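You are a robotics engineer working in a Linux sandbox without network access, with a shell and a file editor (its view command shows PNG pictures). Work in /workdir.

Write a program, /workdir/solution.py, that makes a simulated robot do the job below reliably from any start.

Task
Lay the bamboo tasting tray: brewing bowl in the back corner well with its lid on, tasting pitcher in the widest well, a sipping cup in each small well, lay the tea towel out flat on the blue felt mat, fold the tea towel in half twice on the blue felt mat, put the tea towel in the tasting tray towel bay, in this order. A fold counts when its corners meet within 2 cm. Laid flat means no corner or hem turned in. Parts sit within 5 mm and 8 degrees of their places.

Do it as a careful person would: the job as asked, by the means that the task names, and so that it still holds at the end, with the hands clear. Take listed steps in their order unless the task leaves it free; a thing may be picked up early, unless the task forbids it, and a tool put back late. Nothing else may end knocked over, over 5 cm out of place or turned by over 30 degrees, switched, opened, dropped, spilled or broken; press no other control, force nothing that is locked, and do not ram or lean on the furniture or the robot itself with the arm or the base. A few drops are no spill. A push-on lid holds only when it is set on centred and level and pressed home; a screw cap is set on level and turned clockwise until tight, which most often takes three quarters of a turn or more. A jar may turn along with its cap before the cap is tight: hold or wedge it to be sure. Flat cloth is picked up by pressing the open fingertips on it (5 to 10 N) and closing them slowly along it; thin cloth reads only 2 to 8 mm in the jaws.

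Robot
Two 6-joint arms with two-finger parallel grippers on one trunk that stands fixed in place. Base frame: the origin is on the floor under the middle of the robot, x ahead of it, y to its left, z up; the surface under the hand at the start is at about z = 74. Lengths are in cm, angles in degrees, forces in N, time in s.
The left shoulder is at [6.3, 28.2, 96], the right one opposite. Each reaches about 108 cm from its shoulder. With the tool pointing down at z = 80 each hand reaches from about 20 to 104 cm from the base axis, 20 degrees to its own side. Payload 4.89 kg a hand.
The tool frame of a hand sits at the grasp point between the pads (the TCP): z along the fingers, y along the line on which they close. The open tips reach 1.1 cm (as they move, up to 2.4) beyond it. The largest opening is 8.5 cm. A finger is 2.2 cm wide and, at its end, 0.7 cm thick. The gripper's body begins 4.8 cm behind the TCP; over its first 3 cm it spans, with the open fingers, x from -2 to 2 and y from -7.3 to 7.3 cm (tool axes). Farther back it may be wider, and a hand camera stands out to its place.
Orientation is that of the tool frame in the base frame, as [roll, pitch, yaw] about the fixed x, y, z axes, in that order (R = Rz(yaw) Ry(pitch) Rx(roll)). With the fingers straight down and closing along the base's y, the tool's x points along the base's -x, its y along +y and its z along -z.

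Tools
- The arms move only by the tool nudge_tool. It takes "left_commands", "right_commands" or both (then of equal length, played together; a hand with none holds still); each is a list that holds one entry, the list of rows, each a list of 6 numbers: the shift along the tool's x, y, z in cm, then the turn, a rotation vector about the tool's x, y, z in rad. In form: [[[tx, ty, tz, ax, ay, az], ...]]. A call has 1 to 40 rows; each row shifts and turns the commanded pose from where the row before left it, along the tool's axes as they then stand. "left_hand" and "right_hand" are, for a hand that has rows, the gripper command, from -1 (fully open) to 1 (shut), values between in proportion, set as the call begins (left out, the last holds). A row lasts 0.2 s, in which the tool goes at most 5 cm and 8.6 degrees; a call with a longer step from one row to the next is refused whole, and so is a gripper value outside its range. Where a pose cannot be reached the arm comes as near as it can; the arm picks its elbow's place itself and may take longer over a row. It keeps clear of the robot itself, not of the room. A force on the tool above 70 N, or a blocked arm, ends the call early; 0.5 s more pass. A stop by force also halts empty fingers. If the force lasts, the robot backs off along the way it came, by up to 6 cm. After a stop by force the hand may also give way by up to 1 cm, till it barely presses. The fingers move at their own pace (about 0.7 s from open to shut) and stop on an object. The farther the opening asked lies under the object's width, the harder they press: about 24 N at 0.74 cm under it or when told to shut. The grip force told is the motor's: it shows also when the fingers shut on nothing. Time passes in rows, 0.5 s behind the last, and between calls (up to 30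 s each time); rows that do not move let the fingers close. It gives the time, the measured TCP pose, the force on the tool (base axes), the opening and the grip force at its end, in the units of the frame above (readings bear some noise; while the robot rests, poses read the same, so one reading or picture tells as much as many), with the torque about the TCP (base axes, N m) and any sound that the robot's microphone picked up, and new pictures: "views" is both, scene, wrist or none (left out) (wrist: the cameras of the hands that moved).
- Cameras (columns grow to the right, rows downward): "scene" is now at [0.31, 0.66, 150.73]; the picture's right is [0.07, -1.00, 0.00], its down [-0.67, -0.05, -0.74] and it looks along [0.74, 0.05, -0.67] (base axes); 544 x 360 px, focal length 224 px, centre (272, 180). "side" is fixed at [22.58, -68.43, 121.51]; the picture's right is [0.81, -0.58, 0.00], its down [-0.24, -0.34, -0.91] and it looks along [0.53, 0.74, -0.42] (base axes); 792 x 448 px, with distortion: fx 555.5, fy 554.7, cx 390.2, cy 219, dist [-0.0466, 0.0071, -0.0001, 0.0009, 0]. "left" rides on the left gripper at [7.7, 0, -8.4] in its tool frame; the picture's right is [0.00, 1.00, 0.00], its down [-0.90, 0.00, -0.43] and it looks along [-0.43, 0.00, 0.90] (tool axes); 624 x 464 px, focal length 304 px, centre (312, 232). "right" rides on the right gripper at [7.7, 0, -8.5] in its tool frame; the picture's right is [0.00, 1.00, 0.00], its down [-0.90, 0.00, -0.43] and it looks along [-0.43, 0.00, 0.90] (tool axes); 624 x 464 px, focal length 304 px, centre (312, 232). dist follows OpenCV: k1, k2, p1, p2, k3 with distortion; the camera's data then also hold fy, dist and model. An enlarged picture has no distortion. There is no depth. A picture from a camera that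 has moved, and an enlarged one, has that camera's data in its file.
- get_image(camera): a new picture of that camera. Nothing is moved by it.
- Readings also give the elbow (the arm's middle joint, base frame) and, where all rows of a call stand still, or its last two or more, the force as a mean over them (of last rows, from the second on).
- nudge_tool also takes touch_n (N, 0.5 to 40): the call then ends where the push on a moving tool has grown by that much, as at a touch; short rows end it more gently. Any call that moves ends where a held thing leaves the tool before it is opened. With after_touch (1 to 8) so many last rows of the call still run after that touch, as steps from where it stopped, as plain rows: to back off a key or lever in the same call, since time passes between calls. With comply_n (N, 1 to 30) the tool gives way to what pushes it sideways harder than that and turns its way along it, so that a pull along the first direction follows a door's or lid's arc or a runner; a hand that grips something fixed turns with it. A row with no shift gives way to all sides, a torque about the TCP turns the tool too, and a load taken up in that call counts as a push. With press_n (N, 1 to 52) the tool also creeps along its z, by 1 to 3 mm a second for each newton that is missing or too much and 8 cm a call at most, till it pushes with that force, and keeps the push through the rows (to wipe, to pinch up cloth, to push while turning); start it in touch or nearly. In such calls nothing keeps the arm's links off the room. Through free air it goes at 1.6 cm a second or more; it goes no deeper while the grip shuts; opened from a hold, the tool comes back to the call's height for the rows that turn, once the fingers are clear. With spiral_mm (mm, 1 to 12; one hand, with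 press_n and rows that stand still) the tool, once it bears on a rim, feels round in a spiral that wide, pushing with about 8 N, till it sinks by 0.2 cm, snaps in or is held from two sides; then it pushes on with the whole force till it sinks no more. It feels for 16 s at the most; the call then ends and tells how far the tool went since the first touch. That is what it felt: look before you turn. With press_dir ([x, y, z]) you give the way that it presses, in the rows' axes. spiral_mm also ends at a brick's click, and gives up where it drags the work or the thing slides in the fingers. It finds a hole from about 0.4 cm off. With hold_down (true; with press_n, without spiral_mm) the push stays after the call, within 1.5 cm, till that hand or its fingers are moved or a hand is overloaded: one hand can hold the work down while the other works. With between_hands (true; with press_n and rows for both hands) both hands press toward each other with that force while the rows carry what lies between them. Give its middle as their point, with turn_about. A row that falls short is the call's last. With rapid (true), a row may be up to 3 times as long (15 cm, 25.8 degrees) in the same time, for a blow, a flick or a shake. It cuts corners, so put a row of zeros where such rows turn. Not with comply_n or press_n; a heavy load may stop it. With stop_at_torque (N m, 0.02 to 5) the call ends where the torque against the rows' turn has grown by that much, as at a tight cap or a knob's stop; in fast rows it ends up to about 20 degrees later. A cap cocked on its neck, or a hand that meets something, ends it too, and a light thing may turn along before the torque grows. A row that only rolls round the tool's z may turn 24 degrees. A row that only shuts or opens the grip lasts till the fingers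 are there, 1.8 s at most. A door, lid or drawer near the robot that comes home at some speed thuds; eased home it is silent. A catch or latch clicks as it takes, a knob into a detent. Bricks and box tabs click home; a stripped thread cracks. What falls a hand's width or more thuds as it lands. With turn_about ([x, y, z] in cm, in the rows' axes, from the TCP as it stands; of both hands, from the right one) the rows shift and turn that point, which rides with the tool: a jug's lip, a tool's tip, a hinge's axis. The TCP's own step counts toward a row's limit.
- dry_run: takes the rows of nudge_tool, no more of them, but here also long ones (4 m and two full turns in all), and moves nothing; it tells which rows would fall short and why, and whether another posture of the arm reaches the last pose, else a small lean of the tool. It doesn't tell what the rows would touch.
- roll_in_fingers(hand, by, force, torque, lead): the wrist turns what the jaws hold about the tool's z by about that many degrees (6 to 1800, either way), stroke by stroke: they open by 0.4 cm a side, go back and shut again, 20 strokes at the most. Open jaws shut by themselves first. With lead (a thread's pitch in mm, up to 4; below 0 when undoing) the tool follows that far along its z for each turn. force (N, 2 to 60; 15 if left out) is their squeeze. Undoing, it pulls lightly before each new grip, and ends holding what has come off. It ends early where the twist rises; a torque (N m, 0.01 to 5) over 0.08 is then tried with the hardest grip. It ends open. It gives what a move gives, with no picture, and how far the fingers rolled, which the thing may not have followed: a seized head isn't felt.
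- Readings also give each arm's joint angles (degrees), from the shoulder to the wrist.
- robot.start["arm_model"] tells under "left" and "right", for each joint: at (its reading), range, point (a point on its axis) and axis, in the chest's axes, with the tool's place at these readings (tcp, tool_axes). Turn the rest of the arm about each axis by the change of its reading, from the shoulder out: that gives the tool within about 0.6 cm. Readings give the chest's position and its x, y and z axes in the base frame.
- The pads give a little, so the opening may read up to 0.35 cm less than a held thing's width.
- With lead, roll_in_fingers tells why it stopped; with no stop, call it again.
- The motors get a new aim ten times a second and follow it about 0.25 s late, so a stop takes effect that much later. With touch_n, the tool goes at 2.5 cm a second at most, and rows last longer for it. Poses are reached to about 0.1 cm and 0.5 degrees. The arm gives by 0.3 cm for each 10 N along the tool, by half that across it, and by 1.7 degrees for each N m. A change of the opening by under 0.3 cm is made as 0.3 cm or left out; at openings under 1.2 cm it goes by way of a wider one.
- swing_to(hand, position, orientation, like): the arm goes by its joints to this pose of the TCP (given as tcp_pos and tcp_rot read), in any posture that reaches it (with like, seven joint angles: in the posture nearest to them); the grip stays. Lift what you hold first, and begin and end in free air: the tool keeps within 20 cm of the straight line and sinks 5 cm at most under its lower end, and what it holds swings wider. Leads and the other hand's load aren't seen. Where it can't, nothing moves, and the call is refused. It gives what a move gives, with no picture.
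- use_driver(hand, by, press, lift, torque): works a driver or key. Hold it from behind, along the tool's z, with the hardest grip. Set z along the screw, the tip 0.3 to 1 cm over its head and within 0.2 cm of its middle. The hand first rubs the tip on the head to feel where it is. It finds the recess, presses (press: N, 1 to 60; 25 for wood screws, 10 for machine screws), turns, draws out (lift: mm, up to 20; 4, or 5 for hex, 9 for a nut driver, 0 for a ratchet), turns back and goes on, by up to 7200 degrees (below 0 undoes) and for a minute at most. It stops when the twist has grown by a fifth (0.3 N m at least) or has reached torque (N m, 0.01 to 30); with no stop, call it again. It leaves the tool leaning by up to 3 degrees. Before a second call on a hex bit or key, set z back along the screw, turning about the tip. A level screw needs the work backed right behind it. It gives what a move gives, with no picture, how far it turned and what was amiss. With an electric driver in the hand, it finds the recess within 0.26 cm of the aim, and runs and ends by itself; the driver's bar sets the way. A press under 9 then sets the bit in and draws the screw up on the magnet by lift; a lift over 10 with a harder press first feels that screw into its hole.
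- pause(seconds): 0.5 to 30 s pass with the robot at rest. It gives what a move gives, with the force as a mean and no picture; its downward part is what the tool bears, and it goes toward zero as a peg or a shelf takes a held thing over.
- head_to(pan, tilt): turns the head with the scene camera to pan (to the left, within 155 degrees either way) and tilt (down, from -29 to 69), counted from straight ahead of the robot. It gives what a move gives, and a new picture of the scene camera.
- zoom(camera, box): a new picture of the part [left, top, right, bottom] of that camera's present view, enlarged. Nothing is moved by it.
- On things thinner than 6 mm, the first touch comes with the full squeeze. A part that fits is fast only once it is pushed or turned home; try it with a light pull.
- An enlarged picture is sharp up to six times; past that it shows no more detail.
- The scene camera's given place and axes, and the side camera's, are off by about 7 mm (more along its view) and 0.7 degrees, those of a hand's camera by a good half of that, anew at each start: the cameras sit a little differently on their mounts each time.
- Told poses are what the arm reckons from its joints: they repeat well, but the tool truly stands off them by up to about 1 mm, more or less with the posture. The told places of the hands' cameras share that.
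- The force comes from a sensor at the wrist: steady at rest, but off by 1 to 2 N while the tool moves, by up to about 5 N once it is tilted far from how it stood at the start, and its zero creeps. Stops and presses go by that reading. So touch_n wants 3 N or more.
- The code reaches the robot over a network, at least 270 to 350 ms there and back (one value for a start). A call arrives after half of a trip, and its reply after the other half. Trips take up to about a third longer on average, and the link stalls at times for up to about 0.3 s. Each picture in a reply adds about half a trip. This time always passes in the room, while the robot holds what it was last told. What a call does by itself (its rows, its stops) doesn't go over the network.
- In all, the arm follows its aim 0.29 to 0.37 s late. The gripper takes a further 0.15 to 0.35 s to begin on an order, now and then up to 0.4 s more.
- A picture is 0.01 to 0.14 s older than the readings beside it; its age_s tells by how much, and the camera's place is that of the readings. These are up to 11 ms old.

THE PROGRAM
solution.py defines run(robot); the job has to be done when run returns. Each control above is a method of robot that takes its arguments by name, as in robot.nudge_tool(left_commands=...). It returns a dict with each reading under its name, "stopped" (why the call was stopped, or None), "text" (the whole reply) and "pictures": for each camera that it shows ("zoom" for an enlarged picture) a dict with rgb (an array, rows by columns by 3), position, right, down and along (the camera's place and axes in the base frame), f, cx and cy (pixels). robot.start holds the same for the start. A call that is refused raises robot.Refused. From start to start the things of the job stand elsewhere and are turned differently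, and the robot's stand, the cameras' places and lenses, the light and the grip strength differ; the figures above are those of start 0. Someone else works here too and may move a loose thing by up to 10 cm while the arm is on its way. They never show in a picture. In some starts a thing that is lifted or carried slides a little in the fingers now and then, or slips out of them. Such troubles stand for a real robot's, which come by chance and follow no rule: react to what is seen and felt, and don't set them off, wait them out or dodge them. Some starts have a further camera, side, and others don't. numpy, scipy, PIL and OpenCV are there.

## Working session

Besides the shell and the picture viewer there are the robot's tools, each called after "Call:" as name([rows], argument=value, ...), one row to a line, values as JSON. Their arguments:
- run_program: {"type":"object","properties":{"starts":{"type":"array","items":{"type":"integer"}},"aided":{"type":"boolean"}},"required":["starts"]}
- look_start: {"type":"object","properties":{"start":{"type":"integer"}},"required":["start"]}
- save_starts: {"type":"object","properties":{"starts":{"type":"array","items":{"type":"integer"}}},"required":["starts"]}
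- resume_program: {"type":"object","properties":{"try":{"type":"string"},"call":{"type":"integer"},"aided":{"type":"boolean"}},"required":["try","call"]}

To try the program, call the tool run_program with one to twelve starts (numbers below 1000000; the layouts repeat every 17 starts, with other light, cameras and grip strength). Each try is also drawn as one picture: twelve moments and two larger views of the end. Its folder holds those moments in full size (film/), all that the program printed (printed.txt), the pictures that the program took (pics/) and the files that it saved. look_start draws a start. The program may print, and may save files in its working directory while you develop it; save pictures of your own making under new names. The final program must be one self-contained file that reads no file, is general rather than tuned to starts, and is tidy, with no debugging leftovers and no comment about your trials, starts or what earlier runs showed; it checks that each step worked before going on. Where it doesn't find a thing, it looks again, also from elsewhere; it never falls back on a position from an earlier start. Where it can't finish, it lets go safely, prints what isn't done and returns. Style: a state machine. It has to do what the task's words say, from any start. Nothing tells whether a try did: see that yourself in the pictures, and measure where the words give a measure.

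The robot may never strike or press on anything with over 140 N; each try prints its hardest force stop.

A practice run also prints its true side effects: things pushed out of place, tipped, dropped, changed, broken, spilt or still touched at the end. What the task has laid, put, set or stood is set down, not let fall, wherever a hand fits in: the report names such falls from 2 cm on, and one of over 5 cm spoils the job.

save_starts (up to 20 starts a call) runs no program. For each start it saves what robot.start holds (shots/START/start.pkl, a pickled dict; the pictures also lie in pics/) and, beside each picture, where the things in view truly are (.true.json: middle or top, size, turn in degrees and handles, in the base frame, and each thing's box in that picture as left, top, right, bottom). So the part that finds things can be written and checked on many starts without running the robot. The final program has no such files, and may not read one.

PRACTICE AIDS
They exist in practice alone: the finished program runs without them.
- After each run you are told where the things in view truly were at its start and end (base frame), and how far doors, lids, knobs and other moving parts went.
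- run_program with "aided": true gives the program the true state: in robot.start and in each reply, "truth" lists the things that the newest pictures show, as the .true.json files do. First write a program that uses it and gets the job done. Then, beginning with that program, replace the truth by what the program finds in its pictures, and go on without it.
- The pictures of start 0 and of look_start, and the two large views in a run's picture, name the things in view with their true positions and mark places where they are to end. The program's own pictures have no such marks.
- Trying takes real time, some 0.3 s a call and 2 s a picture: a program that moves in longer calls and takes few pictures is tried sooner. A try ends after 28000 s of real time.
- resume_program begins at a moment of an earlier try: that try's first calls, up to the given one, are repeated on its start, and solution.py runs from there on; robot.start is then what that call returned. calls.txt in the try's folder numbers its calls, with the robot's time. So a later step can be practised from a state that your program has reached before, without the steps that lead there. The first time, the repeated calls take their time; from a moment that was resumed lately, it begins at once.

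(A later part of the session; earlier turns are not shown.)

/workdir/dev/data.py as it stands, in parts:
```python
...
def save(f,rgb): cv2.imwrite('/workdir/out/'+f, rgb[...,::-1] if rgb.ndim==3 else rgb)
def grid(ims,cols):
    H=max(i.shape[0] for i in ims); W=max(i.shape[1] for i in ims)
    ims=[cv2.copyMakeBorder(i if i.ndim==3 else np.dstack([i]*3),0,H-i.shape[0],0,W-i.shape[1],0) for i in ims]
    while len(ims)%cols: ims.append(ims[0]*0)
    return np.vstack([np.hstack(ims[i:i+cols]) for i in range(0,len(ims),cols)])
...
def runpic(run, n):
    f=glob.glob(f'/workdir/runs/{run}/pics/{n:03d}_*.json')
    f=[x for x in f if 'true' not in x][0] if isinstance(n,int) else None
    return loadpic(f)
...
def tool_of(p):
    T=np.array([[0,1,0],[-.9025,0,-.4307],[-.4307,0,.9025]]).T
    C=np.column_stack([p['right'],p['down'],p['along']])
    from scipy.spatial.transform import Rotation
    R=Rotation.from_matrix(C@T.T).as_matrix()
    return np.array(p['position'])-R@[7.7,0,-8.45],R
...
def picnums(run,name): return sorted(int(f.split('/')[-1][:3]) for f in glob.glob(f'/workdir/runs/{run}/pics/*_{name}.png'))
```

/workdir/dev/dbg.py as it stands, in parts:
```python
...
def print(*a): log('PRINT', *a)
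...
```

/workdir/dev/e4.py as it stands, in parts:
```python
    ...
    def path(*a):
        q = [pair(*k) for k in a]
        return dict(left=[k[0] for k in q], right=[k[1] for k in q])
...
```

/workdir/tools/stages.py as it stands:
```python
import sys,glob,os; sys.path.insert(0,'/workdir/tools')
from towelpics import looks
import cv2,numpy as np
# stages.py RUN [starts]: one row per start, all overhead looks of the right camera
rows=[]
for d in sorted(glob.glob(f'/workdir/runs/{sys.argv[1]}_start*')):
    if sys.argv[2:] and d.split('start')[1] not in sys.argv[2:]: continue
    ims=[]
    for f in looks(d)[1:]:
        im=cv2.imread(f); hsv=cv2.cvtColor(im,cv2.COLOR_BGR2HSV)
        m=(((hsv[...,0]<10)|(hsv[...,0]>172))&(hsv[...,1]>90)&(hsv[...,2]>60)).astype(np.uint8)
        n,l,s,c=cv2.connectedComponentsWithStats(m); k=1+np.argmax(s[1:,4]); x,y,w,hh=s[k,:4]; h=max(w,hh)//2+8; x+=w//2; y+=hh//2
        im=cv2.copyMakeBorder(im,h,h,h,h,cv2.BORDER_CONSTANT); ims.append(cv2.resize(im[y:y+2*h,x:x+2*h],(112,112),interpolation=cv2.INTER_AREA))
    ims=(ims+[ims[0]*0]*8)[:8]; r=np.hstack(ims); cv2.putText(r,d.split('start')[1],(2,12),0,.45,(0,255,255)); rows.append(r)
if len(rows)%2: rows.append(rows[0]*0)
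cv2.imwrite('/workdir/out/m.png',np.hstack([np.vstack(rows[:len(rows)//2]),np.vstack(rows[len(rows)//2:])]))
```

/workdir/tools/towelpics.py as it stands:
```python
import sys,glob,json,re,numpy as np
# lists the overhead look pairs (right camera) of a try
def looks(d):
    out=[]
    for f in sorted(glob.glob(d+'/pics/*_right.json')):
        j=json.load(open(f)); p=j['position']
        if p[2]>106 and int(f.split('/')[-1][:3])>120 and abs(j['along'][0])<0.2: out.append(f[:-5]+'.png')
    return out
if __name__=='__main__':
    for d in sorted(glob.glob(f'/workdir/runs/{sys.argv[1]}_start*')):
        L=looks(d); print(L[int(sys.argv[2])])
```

Call:
run_program(starts=[173,176,180,181,182,183,184,185,186,187,188,189])

```text
start 173: the program ran to its end; ended at 923 s after 397 calls; force stops 0; side effects: none; picture: runs/064_start173/film.png
truly, at the start (base frame, cm): bamboo tasting tray middle [72.8, 36.4, 75.1], turned -96.0 degrees; brewing bowl middle [94.2, 49.5, 76.4], turned -22.0 degrees; tasting pitcher middle [92.6, 27.2, 76.4], turned -4.0 degrees; sipping cup middle [91.0, 15.9, 75.4], turned 3.0 degrees; sipping cup middle [103.6, 7.7, 75.4], turned -34.0 degrees; brewing bowl lid middle [95.3, 38.0, 75.3], turned -14.0 degrees; tea towel middle [77.4, -31.9, 75.4], its own corners [[80.0, -33.5, 74.1], [85.5, -37.3, 74.1], [72.6, -39.1, 74.1], [66.9, -22.2, 74.7]], 37% lying open; blue felt mat top [81.0, -5.5, 74.4], turned -90.0 degrees; tasting tray towel bay top [72.1, 29.6, 74.6], turned -96.0 degrees; bamboo size sign middle [74.0, -56.0, 80.9], turned -85.0 degrees; folded green t-shirt middle [74.3, -55.7, 77.1], turned -89.0 degrees
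truly, at the end (base frame, cm): bamboo tasting tray middle [72.8, 36.4, 75.1], turned -96.0 degrees; brewing bowl middle [79.1, 49.4, 77.7], turned -22.0 degrees; tasting pitcher middle [78.4, 42.6, 77.7], turned -6.0 degrees; sipping cup middle [69.1, 50.3, 76.7], turned 3.0 degrees; sipping cup middle [68.5, 43.7, 76.7], turned 32.0 degrees; brewing bowl lid middle [79.0, 49.3, 80.8], turned -15.0 degrees; tea towel middle [72.2, 30.0, 75.0], its own corners [[64.8, 24.0, 75.3], [65.2, 23.8, 75.1], [65.0, 23.6, 74.7], [65.7, 23.7, 75.6]], 26% lying open; blue felt mat top [81.0, -5.5, 74.4], turned -90.0 degrees; tasting tray towel bay top [72.1, 29.6, 74.6], turned -96.0 degrees; bamboo size sign middle [74.0, -56.0, 80.9], turned -85.0 degrees; folded green t-shirt middle [74.3, -55.7, 77.1], turned -89.0 degrees; folded green t-shirt middle [75.4, -56.4, 75.0], turned -91.0 degrees; lacquer tray middle [94.5, -55.0, 74.6], turned -90.0 degrees
carry_thing: stopped in row 7 (left hand): the held thing left the tool; the commanded pose is now the measured one
The pitcher lies on its side.
The pitcher lies on its side.
Done.

start 176: the program ran to its end; ended at 658 s after 298 calls; force stops 0; side effects: none; picture: runs/064_start176/film.png
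truly, at the start (base frame, cm): bamboo tasting tray middle [72.8, 34.3, 75.1], turned -91.0 degrees; brewing bowl middle [97.0, 44.5, 76.4], turned -24.0 degrees; tasting pitcher middle [93.6, 26.7, 76.4], turned 4.0 degrees; sipping cup middle [89.1, 18.6, 75.4], turned -23.0 degrees; sipping cup middle [103.5, 18.4, 75.4], turned -5.0 degrees; brewing bowl lid middle [95.8, 35.2, 75.3], turned 4.0 degrees; tea towel middle [77.4, -31.9, 75.4], its own corners [[80.0, -33.5, 74.1], [85.5, -37.3, 74.1], [72.6, -39.1, 74.1], [66.9, -22.2, 74.7]], 37% lying open; blue felt mat top [81.0, -5.5, 74.4], turned -90.0 degrees; tasting tray towel bay top [72.6, 27.5, 74.6], turned -91.0 degrees
truly, at the end (base frame, cm): bamboo tasting tray middle [72.8, 34.3, 75.1], turned -91.0 degrees; brewing bowl middle [78.2, 47.8, 77.7], turned -12.0 degrees; tasting pitcher middle [77.8, 41.0, 77.7], turned -2.0 degrees; sipping cup middle [68.0, 48.0, 76.7], turned -22.0 degrees; sipping cup middle [68.0, 41.2, 76.7], turned 69.0 degrees; brewing bowl lid middle [78.2, 47.6, 80.8], turned 19.0 degrees; tea towel middle [73.0, 28.3, 75.1], its own corners [[67.1, 21.2, 75.2], [67.5, 20.7, 75.2], [67.4, 20.6, 74.8], [67.6, 21.1, 75.6]], 26% lying open; blue felt mat top [81.0, -5.5, 74.4], turned -90.0 degrees; tasting tray towel bay top [72.6, 27.5, 74.6], turned -91.0 degrees; bamboo size sign middle [74.0, -56.0, 80.9], turned -85.0 degrees; folded green t-shirt middle [74.3, -55.7, 77.1], turned -89.0 degrees; folded green t-shirt middle [75.4, -56.4, 75.0], turned -91.0 degrees; lacquer tray middle [94.5, -55.0, 74.6], turned -90.0 degrees
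Done.

start 180: the program ran to its end; ended at 654 s after 300 calls; force stops 0; side effects: none; picture: runs/064_start180/film.png
truly, at the start (base frame, cm): bamboo tasting tray middle [72.3, 32.0, 75.1], turned -94.0 degrees; brewing bowl middle [94.5, 45.7, 76.4], turned 5.0 degrees; tasting pitcher middle [90.5, 24.4, 76.4], turned -9.0 degrees; sipping cup middle [89.6, 16.9, 75.4], turned -2.0 degrees; sipping cup middle [99.0, 15.8, 75.4], turned 11.0 degrees; brewing bowl lid middle [96.7, 35.4, 75.3], turned -15.0 degrees; tea towel middle [77.4, -31.9, 75.4], its own corners [[80.0, -33.5, 74.1], [85.5, -37.3, 74.1], [72.6, -39.1, 74.1], [66.9, -22.2, 74.7]], 37% lying open; blue felt mat top [81.0, -5.5, 74.4], turned -90.0 degrees; tasting tray towel bay top [71.8, 25.2, 74.6], turned -94.0 degrees
truly, at the end (base frame, cm): bamboo tasting tray middle [72.3, 32.0, 75.1], turned -94.0 degrees; brewing bowl middle [78.2, 45.2, 77.7], turned 5.0 degrees; tasting pitcher middle [77.7, 38.5, 77.7], turned -4.0 degrees; sipping cup middle [68.3, 45.8, 76.7], turned -33.0 degrees; sipping cup middle [67.8, 39.2, 76.7], turned 87.0 degrees; brewing bowl lid middle [78.1, 45.2, 80.8], turned 0.0 degrees; tea towel middle [72.2, 25.7, 75.1], its own corners [[65.2, 19.0, 75.0], [65.8, 19.2, 74.9], [65.6, 19.2, 74.7], [65.9, 18.9, 75.5]], 25% lying open; blue felt mat top [81.0, -5.5, 74.4], turned -90.0 degrees; tasting tray towel bay top [71.7, 25.2, 74.6], turned -94.0 degrees; bamboo size sign middle [74.0, -56.0, 80.9], turned -85.0 degrees; folded green t-shirt middle [74.3, -55.7, 77.1], turned -89.0 degrees; folded green t-shirt middle [75.4, -56.4, 75.0], turned -91.0 degrees; lacquer tray middle [94.5, -55.0, 74.6], turned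 -90.0 degrees
Done.

start 181: the program ran to its end; ended at 716 s after 336 calls; force stops 0; side effects: none; picture: runs/064_start181/film.png
truly, at the start (base frame, cm): bamboo tasting tray middle [73.4, 36.6, 75.1], turned -89.0 degrees; brewing bowl middle [98.4, 43.9, 76.4], turned 2.0 degrees; tasting pitcher middle [94.1, 27.2, 76.4], turned -5.0 degrees; sipping cup middle [90.1, 15.4, 75.4], turned -16.0 degrees; sipping cup middle [102.1, 9.8, 75.4], turned -13.0 degrees; brewing bowl lid middle [90.5, 35.5, 75.3], turned 1.0 degrees; tea towel middle [77.4, -31.9, 75.4], its own corners [[80.0, -33.5, 74.1], [85.5, -37.3, 74.1], [72.6, -39.1, 74.1], [66.9, -22.2, 74.7]], 37% lying open; blue felt mat top [81.0, -5.5, 74.4], turned -90.0 degrees; tasting tray towel bay top [73.6, 29.8, 74.6], turned -89.0 degrees
truly, at the end (base frame, cm): bamboo tasting tray middle [73.4, 36.6, 75.1], turned -89.0 degrees; brewing bowl middle [78.1, 50.4, 77.7], turned 17.0 degrees; tasting pitcher middle [78.3, 43.6, 77.7], turned 2.0 degrees; sipping cup middle [68.2, 50.1, 76.7], turned -16.0 degrees; sipping cup middle [68.3, 43.3, 76.7], turned 45.0 degrees; brewing bowl lid middle [78.1, 50.5, 80.8], turned 1.0 degrees; tea towel middle [73.5, 30.0, 75.0], its own corners [[66.9, 23.1, 74.9], [67.2, 22.9, 74.9], [67.0, 22.6, 74.7], [67.9, 23.2, 75.3]], 26% lying open; blue felt mat top [81.0, -5.5, 74.4], turned -90.0 degrees; tasting tray towel bay top [73.6, 29.8, 74.6], turned -89.0 degrees; bamboo size sign middle [74.0, -56.0, 80.9], turned -85.0 degrees; folded green t-shirt middle [74.3, -55.7, 77.1], turned -89.0 degrees; folded green t-shirt middle [75.4, -56.4, 75.0], turned -91.0 degrees; lacquer tray middle [94.5, -55.0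, 74.6], turned -90.0 degrees
Done.

start 182: the program ran to its end; ended at 664 s after 309 calls; force stops 0; side effects: none; picture: runs/064_start182/film.png
truly, at the start (base frame, cm): bamboo tasting tray middle [74.0, 30.4, 75.1], turned -93.0 degrees; brewing bowl middle [97.6, 45.5, 76.4], turned 23.0 degrees; tasting pitcher middle [90.8, 27.0, 76.4], turned 7.0 degrees; sipping cup middle [90.7, 15.9, 75.4], turned 9.0 degrees; sipping cup middle [101.3, 6.0, 75.4], turned 34.0 degrees; brewing bowl lid middle [95.9, 34.7, 75.3], turned 1.0 degrees; tea towel middle [77.4, -31.9, 75.4], its own corners [[80.0, -33.5, 74.1], [85.5, -37.3, 74.1], [72.6, -39.1, 74.1], [66.9, -22.2, 74.7]], 37% lying open; blue felt mat top [81.0, -5.5, 74.4], turned -90.0 degrees; tasting tray towel bay top [73.6, 23.7, 74.6], turned -93.0 degrees; bamboo size sign middle [74.0, -56.0, 80.9], turned -85.0 degrees; folded green t-shirt middle [74.3, -55.7, 77.1], turned -89.0 degrees; folded green t-shirt middle [75.4, -56.4, 75.0], turned -91.0 degrees
truly, at the end (base frame, cm): bamboo tasting tray middle [73.9, 30.4, 75.1], turned -93.0 degrees; brewing bowl middle [79.6, 43.8, 77.7], turned 38.0 degrees; tasting pitcher middle [79.1, 37.0, 77.7], turned -2.0 degrees; sipping cup middle [69.7, 44.2, 76.7], turned -20.0 degrees; sipping cup middle [69.4, 37.7, 76.7], turned 123.0 degrees; brewing bowl lid middle [79.5, 43.9, 80.8], turned 1.0 degrees; tea towel middle [73.5, 23.7, 75.0], its own corners [[66.2, 17.3, 75.0], [66.7, 17.4, 74.9], [66.5, 17.4, 74.7], [67.2, 17.2, 75.4]], 25% lying open; blue felt mat top [81.0, -5.5, 74.4], turned -90.0 degrees; tasting tray towel bay top [73.5, 23.6, 74.6], turned -93.0 degrees; bamboo size sign middle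 [74.0, -56.0, 80.9], turned -85.0 degrees; folded green t-shirt middle [74.3, -55.7, 77.1], turned -89.0 degrees; folded green t-shirt middle [75.4, -56.4, 75.0], turned -91.0 degrees; lacquer tray middle [94.5, -55.0, 74.6], turned -90.0 degrees
Done.

start 183: the program ran to its end; ended at 637 s after 307 calls; force stops 0; side effects: none; picture: runs/064_start183/film.png
truly, at the start (base frame, cm): bamboo tasting tray middle [73.9, 32.3, 75.1], turned -85.0 degrees; brewing bowl middle [92.6, 45.8, 76.4], turned 20.0 degrees; tasting pitcher middle [90.8, 25.4, 76.4], turned 8.0 degrees; sipping cup middle [91.0, 14.0, 75.4], turned 32.0 degrees; sipping cup middle [99.7, 19.5, 75.4], turned -18.0 degrees; brewing bowl lid middle [94.6, 36.0, 75.3], turned -13.0 degrees; tea towel middle [77.4, -31.9, 75.4], its own corners [[80.0, -33.5, 74.1], [85.5, -37.3, 74.1], [72.6, -39.1, 74.1], [66.9, -22.2, 74.7]], 37% lying open; blue felt mat top [81.0, -5.5, 74.4], turned -90.0 degrees; tasting tray towel bay top [74.4, 25.5, 74.6], turned -85.0 degrees; bamboo size sign middle [74.0, -56.0, 80.9], turned -85.0 degrees; folded green t-shirt middle [74.3, -55.7, 77.1], turned -89.0 degrees; folded green t-shirt middle [75.4, -56.4, 75.0], turned -91.0 degrees
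truly, at the end (base frame, cm): bamboo tasting tray middle [73.8, 32.3, 75.1], turned -86.0 degrees; brewing bowl middle [77.7, 46.1, 77.7], turned 20.0 degrees; tasting pitcher middle [78.2, 39.5, 77.7], turned 7.0 degrees; sipping cup middle [67.7, 45.5, 76.7], turned 31.0 degrees; sipping cup middle [68.2, 38.7, 76.7], turned 27.0 degrees; brewing bowl lid middle [77.6, 46.2, 80.8], turned -14.0 degrees; tea towel middle [74.3, 25.7, 75.1], its own corners [[68.5, 18.2, 75.0], [69.2, 18.2, 74.9], [69.2, 18.1, 74.7], [69.1, 18.2, 75.3]], 25% lying open; blue felt mat top [81.0, -5.5, 74.4], turned -90.0 degrees; tasting tray towel bay top [74.4, 25.5, 74.6], turned -86.0 degrees; bamboo size sign middle [74.0, -56.0, 80.9], turned -85.0 degrees; folded green t-shirt middle [74.3, -55.7, 77.1], turned -89.0 degrees; folded green t-shirt middle [75.4, -56.4, 75.0], turned -91.0 degrees; lacquer tray middle [94.5, -55.0, 74.6], turned -90.0 degrees
Done.

start 184: the program ran to its end; ended at 636 s after 298 calls; force stops 0; side effects: none; picture: runs/064_start184/film.png
truly, at the start (base frame, cm): bamboo tasting tray middle [72.4, 36.4, 75.1], turned -92.0 degrees; brewing bowl middle [93.6, 48.6, 76.4], turned 34.0 degrees; tasting pitcher middle [94.4, 27.0, 76.4], turned 0.0 degrees; sipping cup middle [88.9, 19.9, 75.4], turned -2.0 degrees; sipping cup middle [101.8, 10.7, 75.4], turned 26.0 degrees; brewing bowl lid middle [96.1, 37.6, 75.3], turned 14.0 degrees; tea towel middle [77.4, -31.9, 75.4], its own corners [[80.0, -33.5, 74.1], [85.5, -37.3, 74.1], [72.6, -39.1, 74.1], [66.9, -22.2, 74.7]], 37% lying open; blue felt mat top [81.0, -5.5, 74.4], turned -90.0 degrees; tasting tray towel bay top [72.1, 29.6, 74.6], turned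 -92.0 degrees; bamboo size sign middle [74.0, -56.0, 80.9], turned -85.0 degrees; folded green t-shirt middle [74.3, -55.7, 77.1], turned -89.0 degrees; folded green t-shirt middle [75.4, -56.4, 75.0], turned -91.0 degrees; lacquer tray middle [94.5, -55.0, 74.6], turned -90.0 degrees
truly, at the end (base frame, cm): bamboo tasting tray middle [72.4, 36.4, 75.1], turned -92.0 degrees; brewing bowl middle [77.8, 49.9, 77.7], turned 31.0 degrees; tasting pitcher middle [77.6, 43.2, 77.7], turned -2.0 degrees; sipping cup middle [67.9, 50.1, 76.7], turned -22.0 degrees; sipping cup middle [67.7, 43.7, 76.7], turned 102.0 degrees; brewing bowl lid middle [77.9, 50.0, 80.8], turned 29.0 degrees; tea towel middle [71.7, 29.3, 75.0], its own corners [[63.9, 23.7, 75.0], [64.1, 23.9, 74.9], [64.0, 23.7, 74.7], [64.6, 23.6, 75.3]], 26% lying open; blue felt mat top [81.0, -5.5, 74.4], turned -90.0 degrees; tasting tray towel bay top [72.1, 29.6, 74.6], turned -92.0 degrees; bamboo size sign middle [74.0, -56.0, 80.9], turned -85.0 degrees; folded green t-shirt middle [74.3, -55.7, 77.1], turned -89.0 degrees; folded green t-shirt middle [75.4, -56.4, 75.0], turned -91.0 degrees; lacquer tray middle [94.5, -55.0, 74.6], turned -90.0 degrees
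Done.

start 185: the program ran to its end; ended at 659 s after 310 calls; force stops 0; side effects: none; picture: runs/064_start185/film.png
truly, at the start (base frame, cm): bamboo tasting tray middle [74.5, 31.7, 75.1], turned -92.0 degrees; brewing bowl middle [91.9, 49.5, 76.4], turned 23.0 degrees; tasting pitcher middle [90.9, 27.7, 76.4], turned -5.0 degrees; sipping cup middle [90.9, 19.9, 75.4], turned -17.0 degrees; sipping cup middle [102.3, 14.4, 75.4], turned -4.0 degrees; brewing bowl lid middle [91.9, 38.4, 75.3], turned 27.0 degrees; tea towel middle [77.4, -31.9, 75.4], its own corners [[80.0, -33.5, 74.1], [85.5, -37.3, 74.1], [72.6, -39.1, 74.1], [66.9, -22.2, 74.7]], 37% lying open; blue felt mat top [81.0, -5.5, 74.4], turned -90.0 degrees; tasting tray towel bay top [74.3, 24.9, 74.6], turned -92.0 degrees; bamboo size sign middle [74.0, -56.0, 80.9], turned -85.0 degrees; folded green t-shirt middle [74.3, -55.7, 77.1], turned -89.0 degrees; folded green t-shirt middle [75.4, -56.4, 75.0], turned -91.0 degrees
truly, at the end (base frame, cm): bamboo tasting tray middle [74.5, 31.7, 75.1], turned -92.0 degrees; brewing bowl middle [79.9, 45.2, 77.7], turned 24.0 degrees; tasting pitcher middle [79.6, 38.4, 77.7], turned -2.0 degrees; sipping cup middle [69.8, 45.4, 76.7], turned -45.0 degrees; sipping cup middle [69.7, 38.7, 76.7], turned 104.0 degrees; brewing bowl lid middle [79.7, 45.2, 80.8], turned 12.0 degrees; tea towel middle [74.8, 25.2, 75.1], its own corners [[68.0, 18.2, 74.9], [68.6, 18.4, 74.8], [68.7, 18.3, 74.7], [68.4, 18.3, 75.3]], 25% lying open; blue felt mat top [81.0, -5.5, 74.4], turned -90.0 degrees; tasting tray towel bay top [74.3, 24.9, 74.6], turned -92.0 degrees; bamboo size sign middle [74.0, -56.0, 80.9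], turned -85.0 degrees; folded green t-shirt middle [74.3, -55.7, 77.1], turned -89.0 degrees; folded green t-shirt middle [75.4, -56.4, 75.0], turned -91.0 degrees; lacquer tray middle [94.5, -55.0, 74.6], turned -90.0 degrees
Done.

start 186: the program ran to its end; ended at 664 s after 309 calls; force stops 0; side effects: none; picture: runs/064_start186/film.png
truly, at the start (base frame, cm): bamboo tasting tray middle [72.1, 30.2, 75.1], turned -92.0 degrees; brewing bowl middle [94.3, 45.8, 76.4], turned -1.0 degrees; tasting pitcher middle [90.1, 26.1, 76.4], turned -25.0 degrees; sipping cup middle [90.1, 14.0, 75.4], turned -12.0 degrees; sipping cup middle [102.8, 13.1, 75.4], turned 21.0 degrees; brewing bowl lid middle [95.5, 36.0, 75.3], turned 27.0 degrees; tea towel middle [77.4, -31.9, 75.4], its own corners [[80.0, -33.5, 74.1], [85.5, -37.3, 74.1], [72.6, -39.1, 74.1], [66.9, -22.2, 74.7]], 37% lying open; blue felt mat top [81.0, -5.5, 74.4], turned -90.0 degrees; tasting tray towel bay top [72.0, 23.4, 74.6], turned -92.0 degrees; bamboo size sign middle [74.0, -56.0, 80.9], turned -85.0 degrees; folded green t-shirt middle [74.3, -55.7, 77.1], turned -89.0 degrees; folded green t-shirt middle [75.4, -56.4, 75.0], turned -91.0 degrees
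truly, at the end (base frame, cm): bamboo tasting tray middle [72.1, 30.2, 75.1], turned -92.0 degrees; brewing bowl middle [77.5, 43.7, 77.7], turned -1.0 degrees; tasting pitcher middle [77.2, 37.0, 77.7], turned 1.0 degrees; sipping cup middle [67.5, 43.9, 76.7], turned -60.0 degrees; sipping cup middle [67.4, 37.3, 76.7], turned 96.0 degrees; brewing bowl lid middle [77.4, 43.7, 80.8], turned 27.0 degrees; tea towel middle [71.7, 23.6, 75.0], its own corners [[65.0, 17.2, 75.2], [65.0, 17.0, 74.9], [64.9, 16.9, 74.7], [66.0, 17.1, 75.3]], 26% lying open; blue felt mat top [81.0, -5.5, 74.4], turned -90.0 degrees; tasting tray towel bay top [72.0, 23.4, 74.6], turned -92.0 degrees; bamboo size sign middle [74.0, -56.0, 80.9], turned -85.0 degrees; folded green t-shirt middle [74.3, -55.7, 77.1], turned -89.0 degrees; folded green t-shirt middle [75.4, -56.4, 75.0], turned -91.0 degrees; lacquer tray middle [94.5, -55.0, 74.6], turned -90.0 degrees
Done.

start 187: the program ran to its end; ended at 661 s after 300 calls; force stops 0; side effects: none; picture: runs/064_start187/film.png
truly, at the start (base frame, cm): bamboo tasting tray middle [73.7, 30.3, 75.1], turned -91.0 degrees; brewing bowl middle [91.9, 48.8, 76.4], turned -7.0 degrees; tasting pitcher middle [90.9, 25.2, 76.4], turned -3.0 degrees; sipping cup middle [91.5, 16.2, 75.4], turned 2.0 degrees; sipping cup middle [104.1, 18.1, 75.4], turned -13.0 degrees; brewing bowl lid middle [96.8, 34.3, 75.3], turned 4.0 degrees; tea towel middle [77.4, -31.9, 75.4], its own corners [[80.0, -33.5, 74.1], [85.5, -37.3, 74.1], [72.6, -39.1, 74.1], [66.9, -22.2, 74.7]], 37% lying open; blue felt mat top [81.0, -5.5, 74.4], turned -90.0 degrees; tasting tray towel bay top [73.6, 23.5, 74.6], turned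 -91.0 degrees; bamboo size sign middle [74.0, -56.0, 80.9], turned -85.0 degrees; folded green t-shirt middle [74.3, -55.7, 77.1], turned -89.0 degrees; folded green t-shirt middle [75.4, -56.4, 75.0], turned -91.0 degrees
truly, at the end (base frame, cm): bamboo tasting tray middle [73.7, 30.3, 75.1], turned -91.0 degrees; brewing bowl middle [78.9, 43.7, 77.7], turned -7.0 degrees; tasting pitcher middle [78.8, 37.0, 77.7], turned 1.0 degrees; sipping cup middle [68.8, 44.0, 76.7], turned -14.0 degrees; sipping cup middle [68.9, 37.3, 76.7], turned 51.0 degrees; brewing bowl lid middle [78.9, 43.7, 80.8], turned 18.0 degrees; tea towel middle [73.6, 23.4, 75.1], its own corners [[66.9, 16.8, 74.9], [66.8, 17.0, 74.9], [66.8, 17.0, 74.7], [67.9, 16.6, 75.2]], 26% lying open; blue felt mat top [81.0, -5.5, 74.4], turned -90.0 degrees; tasting tray towel bay top [73.6, 23.5, 74.6], turned -91.0 degrees; bamboo size sign middle [74.0, -56.0, 80.9], turned -85.0 degrees; folded green t-shirt middle [74.3, -55.7, 77.1], turned -89.0 degrees; folded green t-shirt middle [75.4, -56.4, 75.0], turned -91.0 degrees; lacquer tray middle [94.5, -55.0, 74.6], turned -90.0 degrees
Done.

start 188: the program ran to its end; ended at 720 s after 325 calls; force stops 0; side effects: none; picture: runs/064_start188/film.png
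truly, at the start (base frame, cm): bamboo tasting tray middle [72.2, 36.6, 75.1], turned -86.0 degrees; brewing bowl middle [93.8, 48.5, 76.4], turned 17.0 degrees; tasting pitcher middle [94.2, 27.5, 76.4], turned -7.0 degrees; sipping cup middle [89.0, 16.7, 75.4], turned 9.0 degrees; sipping cup middle [104.8, 15.4, 75.4], turned -21.0 degrees; brewing bowl lid middle [96.0, 35.7, 75.3], turned 3.0 degrees; tea towel middle [77.4, -31.9, 75.4], its own corners [[80.0, -33.5, 74.1], [85.5, -37.3, 74.1], [72.6, -39.1, 74.1], [66.9, -22.2, 74.7]], 37% lying open; blue felt mat top [81.0, -5.5, 74.4], turned -90.0 degrees; tasting tray towel bay top [72.7, 29.8, 74.6], turned -86.0 degrees; bamboo size sign middle [74.0, -56.0, 80.9], turned -85.0 degrees; folded green t-shirt middle [74.3, -55.7, 77.1], turned -89.0 degrees; folded green t-shirt middle [75.4, -56.4, 75.0], turned -91.0 degrees
truly, at the end (base frame, cm): bamboo tasting tray middle [72.1, 36.6, 75.1], turned -86.0 degrees; brewing bowl middle [76.1, 50.4, 77.7], turned 17.0 degrees; tasting pitcher middle [76.7, 43.7, 77.7], turned 4.0 degrees; sipping cup middle [66.2, 49.6, 76.7], turned -6.0 degrees; sipping cup middle [66.6, 43.0, 76.7], turned 74.0 degrees; brewing bowl lid middle [76.1, 50.3, 80.8], turned 18.0 degrees; tea towel middle [72.5, 30.3, 75.0], its own corners [[67.0, 22.5, 75.0], [66.9, 22.6, 74.9], [66.8, 22.5, 74.7], [67.7, 22.6, 75.5]], 26% lying open; blue felt mat top [81.0, -5.5, 74.4], turned -90.0 degrees; tasting tray towel bay top [72.6, 29.8, 74.6], turned -86.0 degrees; bamboo size sign middle [74.0, -56.0, 80.9], turned -85.0 degrees; folded green t-shirt middle [74.3, -55.7, 77.1], turned -89.0 degrees; folded green t-shirt middle [75.4, -56.4, 75.0], turned -91.0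 degrees; lacquer tray middle [94.5, -55.0, 74.6], turned -90.0 degrees
Done.

start 189: the program ran to its end; ended at 660 s after 301 calls; force stops 0; side effects: none; picture: runs/064_start189/film.png
truly, at the start (base frame, cm): bamboo tasting tray middle [74.0, 32.7, 75.1], turned -86.0 degrees; brewing bowl middle [93.2, 45.3, 76.4], turned 11.0 degrees; tasting pitcher middle [94.6, 27.7, 76.4], turned -10.0 degrees; sipping cup middle [90.8, 19.5, 75.4], turned -14.0 degrees; sipping cup middle [101.0, 17.4, 75.4], turned 21.0 degrees; brewing bowl lid middle [96.8, 35.9, 75.3], turned 2.0 degrees; tea towel middle [77.4, -31.9, 75.4], its own corners [[80.0, -33.5, 74.1], [85.5, -37.3, 74.1], [72.6, -39.1, 74.1], [66.9, -22.2, 74.7]], 37% lying open; blue felt mat top [81.0, -5.5, 74.4], turned -90.0 degrees; tasting tray towel bay top [74.4, 25.9, 74.6], turned -86.0 degrees
truly, at the end (base frame, cm): bamboo tasting tray middle [73.9, 32.6, 75.1], turned -86.0 degrees; brewing bowl middle [77.9, 46.5, 77.7], turned 11.0 degrees; tasting pitcher middle [78.4, 39.8, 77.7], turned 2.0 degrees; sipping cup middle [68.0, 46.0, 76.7], turned -30.0 degrees; sipping cup middle [68.5, 39.3, 76.7], turned 72.0 degrees; brewing bowl lid middle [77.7, 46.7, 80.8], turned 16.0 degrees; tea towel middle [74.4, 26.1, 75.0], its own corners [[68.0, 19.1, 74.9], [68.4, 19.0, 74.9], [68.2, 18.9, 74.7], [68.4, 19.1, 75.3]], 24% lying open; blue felt mat top [81.0, -5.5, 74.4], turned -90.0 degrees; tasting tray towel bay top [74.4, 25.8, 74.6], turned -86.0 degrees; bamboo size sign middle [74.0, -56.0, 80.9], turned -85.0 degrees; folded green t-shirt middle [74.3, -55.7, 77.1], turned -89.0 degrees; folded green t-shirt middle [75.4, -56.4, 75.0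], turned -91.0 degrees; lacquer tray middle [94.5, -55.0, 74.6], turned -90.0 degrees
Done.
```

```bash
cd /workdir && cat tools/parts.py && python tools/parts.py <<'E'
173 72.8 36.4 -96 79.1 49.4 78.4 42.6 -6 69.1 50.3 68.5 43.7 79.0 49.3
176 72.8 34.3 -91 78.2 47.8 77.8 41.0 -2 68.0 48.0 68.0 41.2 78.2 47.6
180 72.3 32.0 -94 78.2 45.2 77.7 38.5 -4 68.3 45.8 67.8 39.2 78.1 45.2
181 73.4 36.6 -89 78.1 50.4 78.3 43.6 2 68.2 50.1 68.3 43.3 78.1 50.5
182 73.9 30.4 -93 79.6 43.8 79.1 37.0 -2 69.7 44.2 69.4 37.7 79.5 43.9
183 73.8 32.3 -86 77.7 46.1 78.2 39.5 7 67.7 45.5 68.2 38.7 77.6 46.2
184 72.4 36.4 -92 77.8 49.9 77.6 43.2 -2 67.9 50.1 67.7 43.7 77.9 50.0
185 74.5 31.7 -92 79.9 45.2 79.6 38.4 -2 69.8 45.4 69.7 38.7 79.7 45.2
186 72.1 30.2 -92 77.5 43.7 77.2 37.0 1 67.5 43.9 67.4 37.3 77.4 43.7
187 73.7 30.3 -91 78.9 43.7 78.8 37.0 1 68.8 44.0 68.9 37.3 78.9 43.7
188 72.1 36.6 -86 76.1 50.4 76.7 43.7 4 66.2 49.6 66.6 43.0 76.1 50.3
189 73.9 32.6 -86 77.9 46.5 78.4 39.8 2 68.0 46.0 68.5 39.3 77.7 46.7
E
python - <<'E'
import numpy as np
C={173:[[64.8,24.0,75.3],[65.2,23.8,75.1],[65.0,23.6,74.7],[65.7,23.7,75.6]],176:[[67.1,21.2,75.2],[67.5,20.7,75.2],[67.4,20.6,74.8],[67.6,21.1,75.6]],180:[[65.2,19.0,75.0],[65.8,19.2,74.9],[65.6,19.2,74.7],[65.9,18.9,75.5]],181:[[66.9,23.1,74.9],[67.2,22.9,74.9],[67.0,22.6,74.7],[67.9,23.2,75.3]],182:[[66.2,17.3,75.0],[66.7,17.4,74.9],[66.5,17.4,74.7],[67.2,17.2,75.4]],183:[[68.5,18.2,75.0],[69.2,18.2,74.9],[69.2,18.1,74.7],[69.1,18.2,75.3]],184:[[63.9,23.7,75.0],[64.1,23.9,74.9],[64.0,23.7,74.7],[64.6,23.6,75.3]],185:[[68.0,18.2,74.9],[68.6,18.4,74.8],[68.7,18.3,74.7],[68.4,18.3,75.3]],186:[[65.0,17.2,75.2],[65.0,17.0,74.9],[64.9,16.9,74.7],[66.0,17.1,75.3]],187:[[66.9,16.8,74.9],[66.8,17.0,74.9],[66.8,17.0,74.7],[67.9,16.6,75.2]],188:[[67.0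,22.5,75.0],[66.9,22.6,74.9],[66.8,22.5,74.7],[67.7,22.6,75.5]],189:[[68.0,19.1,74.9],[68.4,19.0,74.9],[68.2,18.9,74.7],[68.4,19.1,75.3]]}
for s,c in C.items():
    c=np.array(c); print(s,np.linalg.norm(c[:,None]-c,axis=-1).max().round(2),end='; ')
E
python tools/stages.py 064; cmp solution.py keep/sol064.py && echo same
```

```text
import numpy as np,sys
# parts.py "tray x y yaw | bowl x y | pitcher x y yaw | cup x y | cup x y | lid x y" per line on stdin
for l in sys.stdin:
    v=list(map(float,l.split())); s=int(v[0]); c=np.array(v[1:3]); a=np.radians(v[3]+90); A=np.array([[np.cos(a),np.sin(a)],[-np.sin(a),np.cos(a)]])
    P=[v[4:6],v[6:8],v[9:11],v[11:13],v[13:15]]; loc=[(np.array(p)-c)@A.T for p in P]
    W=[[(5,13.5)],[(5,6.8)],[(-5,13.5),(-5,6.8)],[(-5,13.5),(-5,6.8)],[(5,13.5)]]
    print(s,[round(float(min(np.linalg.norm(p-w) for w in ws)),2) for p,ws in zip(loc,W)],'spout',v[8]-v[3]-90)
173 [0.13, 0.09, 0.15, 0.04, 0.18] spout 0.0
176 [0.19, 0.12, 0.12, 0.08, 0.2] spout -1.0
180 [0.09, 0.09, 0.05, 0.07, 0.15] spout 0.0
181 [0.22, 0.12, 0.1, 0.02, 0.32] spout 1.0
182 [0.18, 0.17, 0.1, 0.28, 0.3] spout 1.0
183 [0.15, 0.13, 0.19, 0.14, 0.26] spout 3.0
184 [0.19, 0.18, 0.04, 0.33, 0.28] spout 0.0
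185 [0.19, 0.16, 0.18, 0.05, 0.32] spout 0.0
186 [0.19, 0.22, 0.08, 0.14, 0.25] spout 3.0
187 [0.04, 0.02, 0.18, 0.14, 0.04] spout 2.0
188 [0.05, 0.09, 0.12, 0.05, 0.12] spout 0.0
189 [0.1, 0.07, 0.28, 0.27, 0.38] spout -2.0
173 1.14; 176 0.96; 180 0.91; 181 1.24; 182 1.08; 183 0.77; 184 0.85; 185 0.73; 186 1.27; 187 1.27; 188 1.21; 189 0.66; same
```

View /workdir/out/m.png

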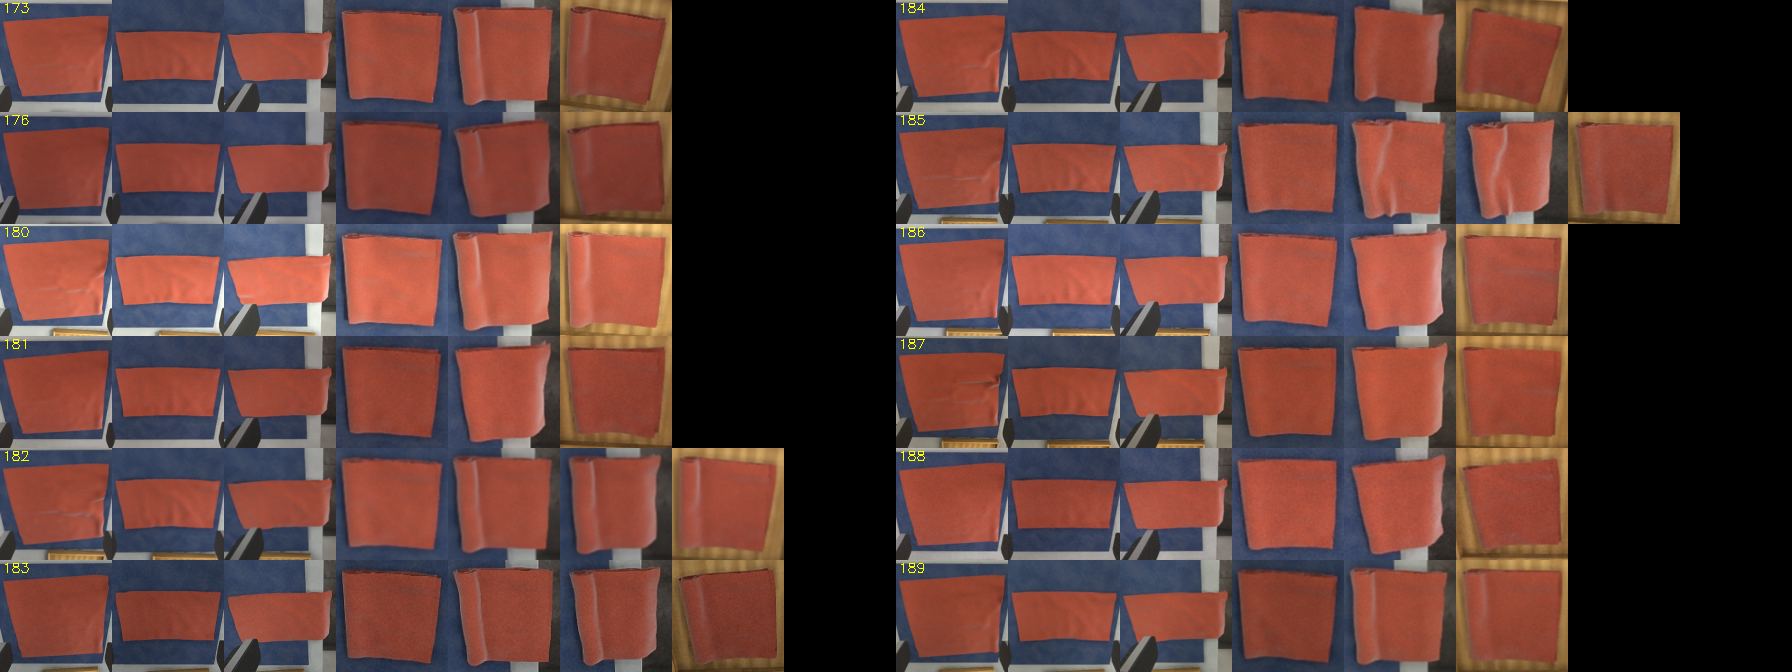

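View /workdir/runs/064_start173/film.png

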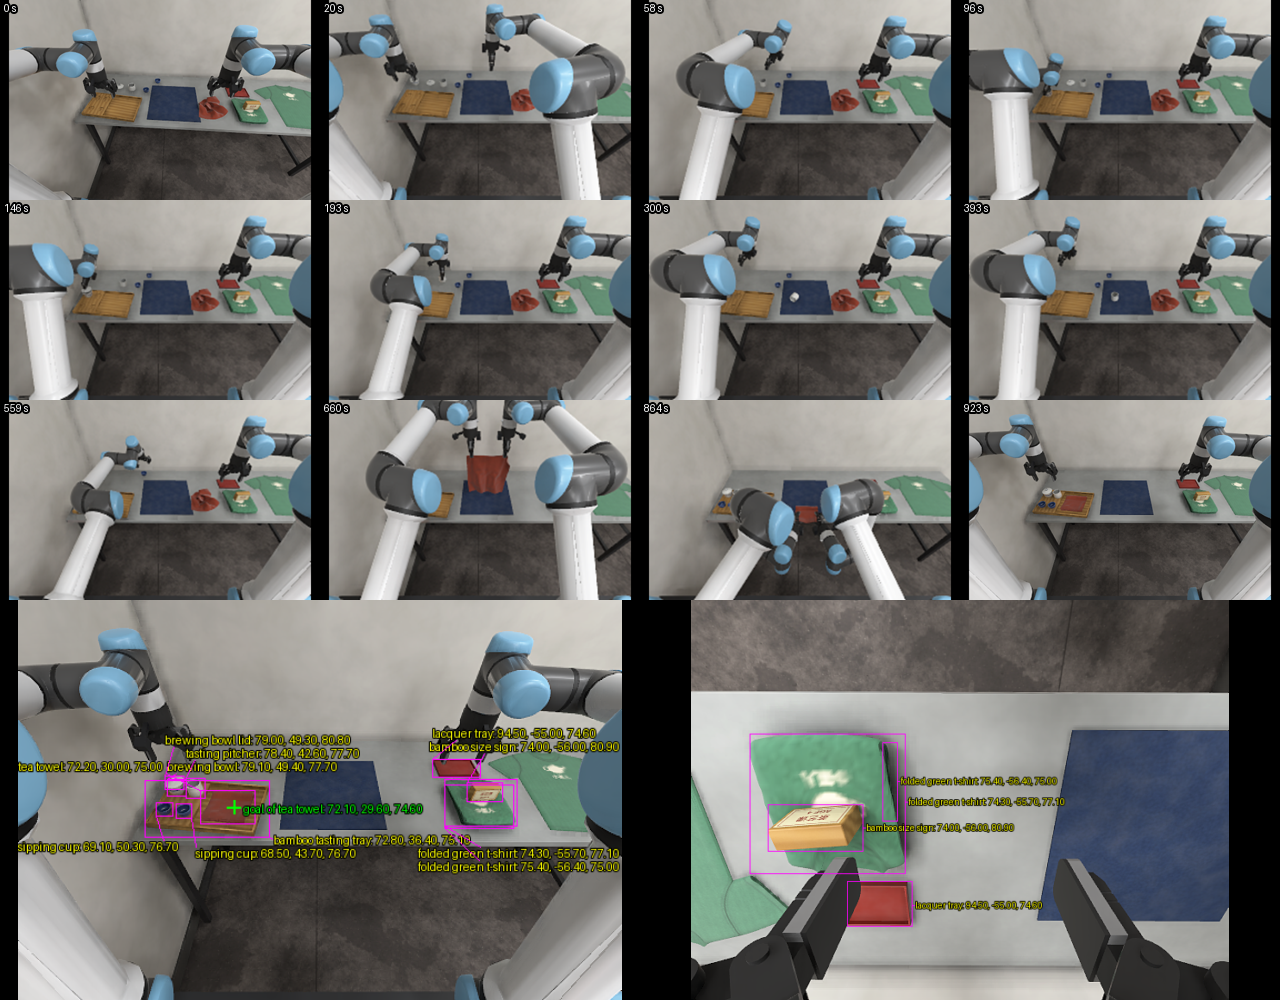

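```bash
cd /workdir && for s in 173 176 180 181 182 183 184 185 186 187 188 189; do echo "$s: $(cat runs/064_start$s/printed.txt | tr '\n' '|' | cut -c1-200)"; done; head -5 runs/064_start181/calls.txt | cut -c1-300; ls runs/064_start181; grep -c "left the tool" runs/064_start*/calls.txt; grep -n "#" solution.py | cut -c1-160; sed -n 1,45p solution.py
```

```text
173: carry_thing: stopped in row 7 (left hand): the held thing left the tool; the commanded pose is now the measured one|The pitcher lies on its side.|The pitcher lies on its side.|Done.|
176: Done.|
180: Done.|
181: Done.|
182: Done.|
183: Done.|
184: Done.|
185: Done.|
186: Done.|
187: Done.|
188: Done.|
189: Done.|
1 1.3 s head_to
2 3.1 s nudge_tool
3 6.3 s nudge_tool
4 6.6 s get_image
5 9.9 s nudge_tool
calls.txt
film
film.png
pics
printed.txt
solution.py
runs/064_start173/calls.txt:0
runs/064_start176/calls.txt:0
runs/064_start180/calls.txt:0
runs/064_start181/calls.txt:0
runs/064_start182/calls.txt:0
runs/064_start183/calls.txt:0
runs/064_start184/calls.txt:0
runs/064_start185/calls.txt:0
runs/064_start186/calls.txt:0
runs/064_start187/calls.txt:0
runs/064_start188/calls.txt:0
runs/064_start189/calls.txt:0
23:# How far the walls stand off the table's back and left edges.
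25:# The clearance that the arms keep from the walls and from each other.
28:# Colours as hue, spread of the hue and least saturation.
42:# ---------------------------------------------------------------- geometry
144:# ---------------------------------------------------------------- arms and cameras
450:# ---------------------------------------------------------------- the mat and the cameras
518:# ---------------------------------------------------------------- the tray and the tea things
539:# The pitcher's wall from its lip down: height over its middle, radius, and how far the wall faces upward.
552:# The wells in the tray's axes, in the order in which they are filled, with their radii.
822:# ---------------------------------------------------------------- taking and setting down tea things
959:# ---------------------------------------------------------------- seeing the towel
1125:# ---------------------------------------------------------------- handling the towel
1128:# A pinch from above creases the cloth and catches only its top layer. Where that matters, the towel is brought
1129:# to stand out over the table's edge, and the fingers clamp it flat from the side.
1196:    # ---- pinching
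1241:    # ---- clamping at the table's edge
1301:    # ---- holding
1352:# ---------------------------------------------------------------- spreading the towel
1355:# A free corner that gets between the fingers rolls up, so they keep farther from it than from a folded tip.
1357:# On a towel that already lies open, they also keep clear of the creases that the last lift has left.
1360:# On a short hem, a tip that scores less is a fold with the corner tucked under it; the wrist turns to swing that out.
1469:# ---------------------------------------------------------------- folding and stowing the towel
1471:# Along its length the cloth droops sooner than across it, so it is to stand out less.
1473:# One hand works behind the other on the strip, so the near one leans away to leave room for the far one's wrist.
1475:# The fold gives under the pushing fingers, and more so on the right, where its layers lie loose.
1477:# Over the bay the left hand stands more upright, to keep clear of the tea things.
1578:# ---------------------------------------------------------------- the job
1585:# So often a thing is set down for neatness' sake, and a step with the towel is tried before it is spread anew.
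1588:# A thing that has just been set down is set again if it is farther off its well's middle, or its spout more turned.
1642:    # ---- finding the work place
1691:    # ---- the tea things
1879:    # ---- the towel
"""Lay the bamboo tasting tray, then spread, fold and stow the tea towel.

Lengths are in cm, angles in degrees, places in the robot's base frame.
"""
from collections import Counter
from dataclasses import dataclass, replace
from functools import cached_property
from itertools import permutations, product

import cv2
import numpy as np
from scipy import ndimage
from scipy.optimize import least_squares
from scipy.spatial.transform import Rotation

HANDS = ("left", "right")
SIDE = {"left": 1.0, "right": -1.0}
UP = np.array([0.0, 0.0, 1.0])
FINGERS_DOWN = np.diag([-1.0, 1.0, -1.0])
TABLE_Z, TABLE_THICKNESS = 74.0, 2.4
MAX_OPENING, MOST_ROWS = 8.5, 40
MAT_Z = TABLE_Z + 0.4
# How far the walls stand off the table's back and left edges.
WALL_GAP = 1.7
# The clearance that the arms keep from the walls and from each other.
LEAST_ROOM = 0.3

# Colours as hue, spread of the hue and least saturation.
BLUE = (222, 25, 0.25)
BAMBOO = (36, 13, 0.28)
RED = (5, 17, 0.30)


class Trouble(Exception):
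    """A step cannot be carried out."""


class Lost(Trouble):
    """The towel is not where it was looked for."""


# ---------------------------------------------------------------- geometry

def unit(v):
    v = np.asarray(v, float)
```

```bash
cd /workdir && python - <<'E'
import ast,re
src=open('solution.py').read(); t=ast.parse(src)
names=[n.name for n in ast.walk(t) if isinstance(n,(ast.FunctionDef,ast.ClassDef))]
consts=[x.id for n in t.body if isinstance(n,ast.Assign) for tg in n.targets for x in ast.walk(tg) if isinstance(x,ast.Name)]
imps=[(a.asname or a.name) for n in t.body if isinstance(n,(ast.Import,ast.ImportFrom)) for a in n.names]
print('unused:',[n for n in names+consts+imps if len(re.findall(r'\b'+re.escape(n)+r'\b',src))<2 and not n.startswith('__')])
print([l for l in src.splitlines() if re.search(r'\b(start \d|trial|debug|TODO|pickle|imwrite|sleep)\b',l,re.I)])
print([l.strip() for l in src.splitlines() if 'print(' in l])
E
```

```text
unused: []
[]
['print(f"{state.__name__}: {trouble}")', 'print("Not done: " + "; ".join(left_over) if left_over else "Done.")', 'print("The pitcher lies on its side.")', 'print(f"The {thing.kind.name} has slid in the fingers.")', 'print("The tray is no longer where it was.")']
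```

```bash
cd /workdir && python - <<'E'
import sys; sys.path.insert(0,'dev')
from data import *
ims=[]
for s in (181,188):
    run=f'064_start{s}'; row=[]
    for n in picnums(run,'left')[8:]:
        p=runpic(run,n); pos,R=tool_of(p)
        if pos[2]<93 and pos[1]>3 and n<250:
            im=np.ascontiguousarray(cv2.resize(p['rgb'],(156,116),interpolation=cv2.INTER_AREA)); cv2.putText(im,f'{s} {n} {pos[0]:.0f},{pos[1]:.0f}',(2,12),0,0.42,(255,255,0),1); row.append(im)
    while len(row)%10: row.append(row[0]*0)
    ims+=row
save('m.png',grid(ims,10))
E
```

```text
(no output)
```

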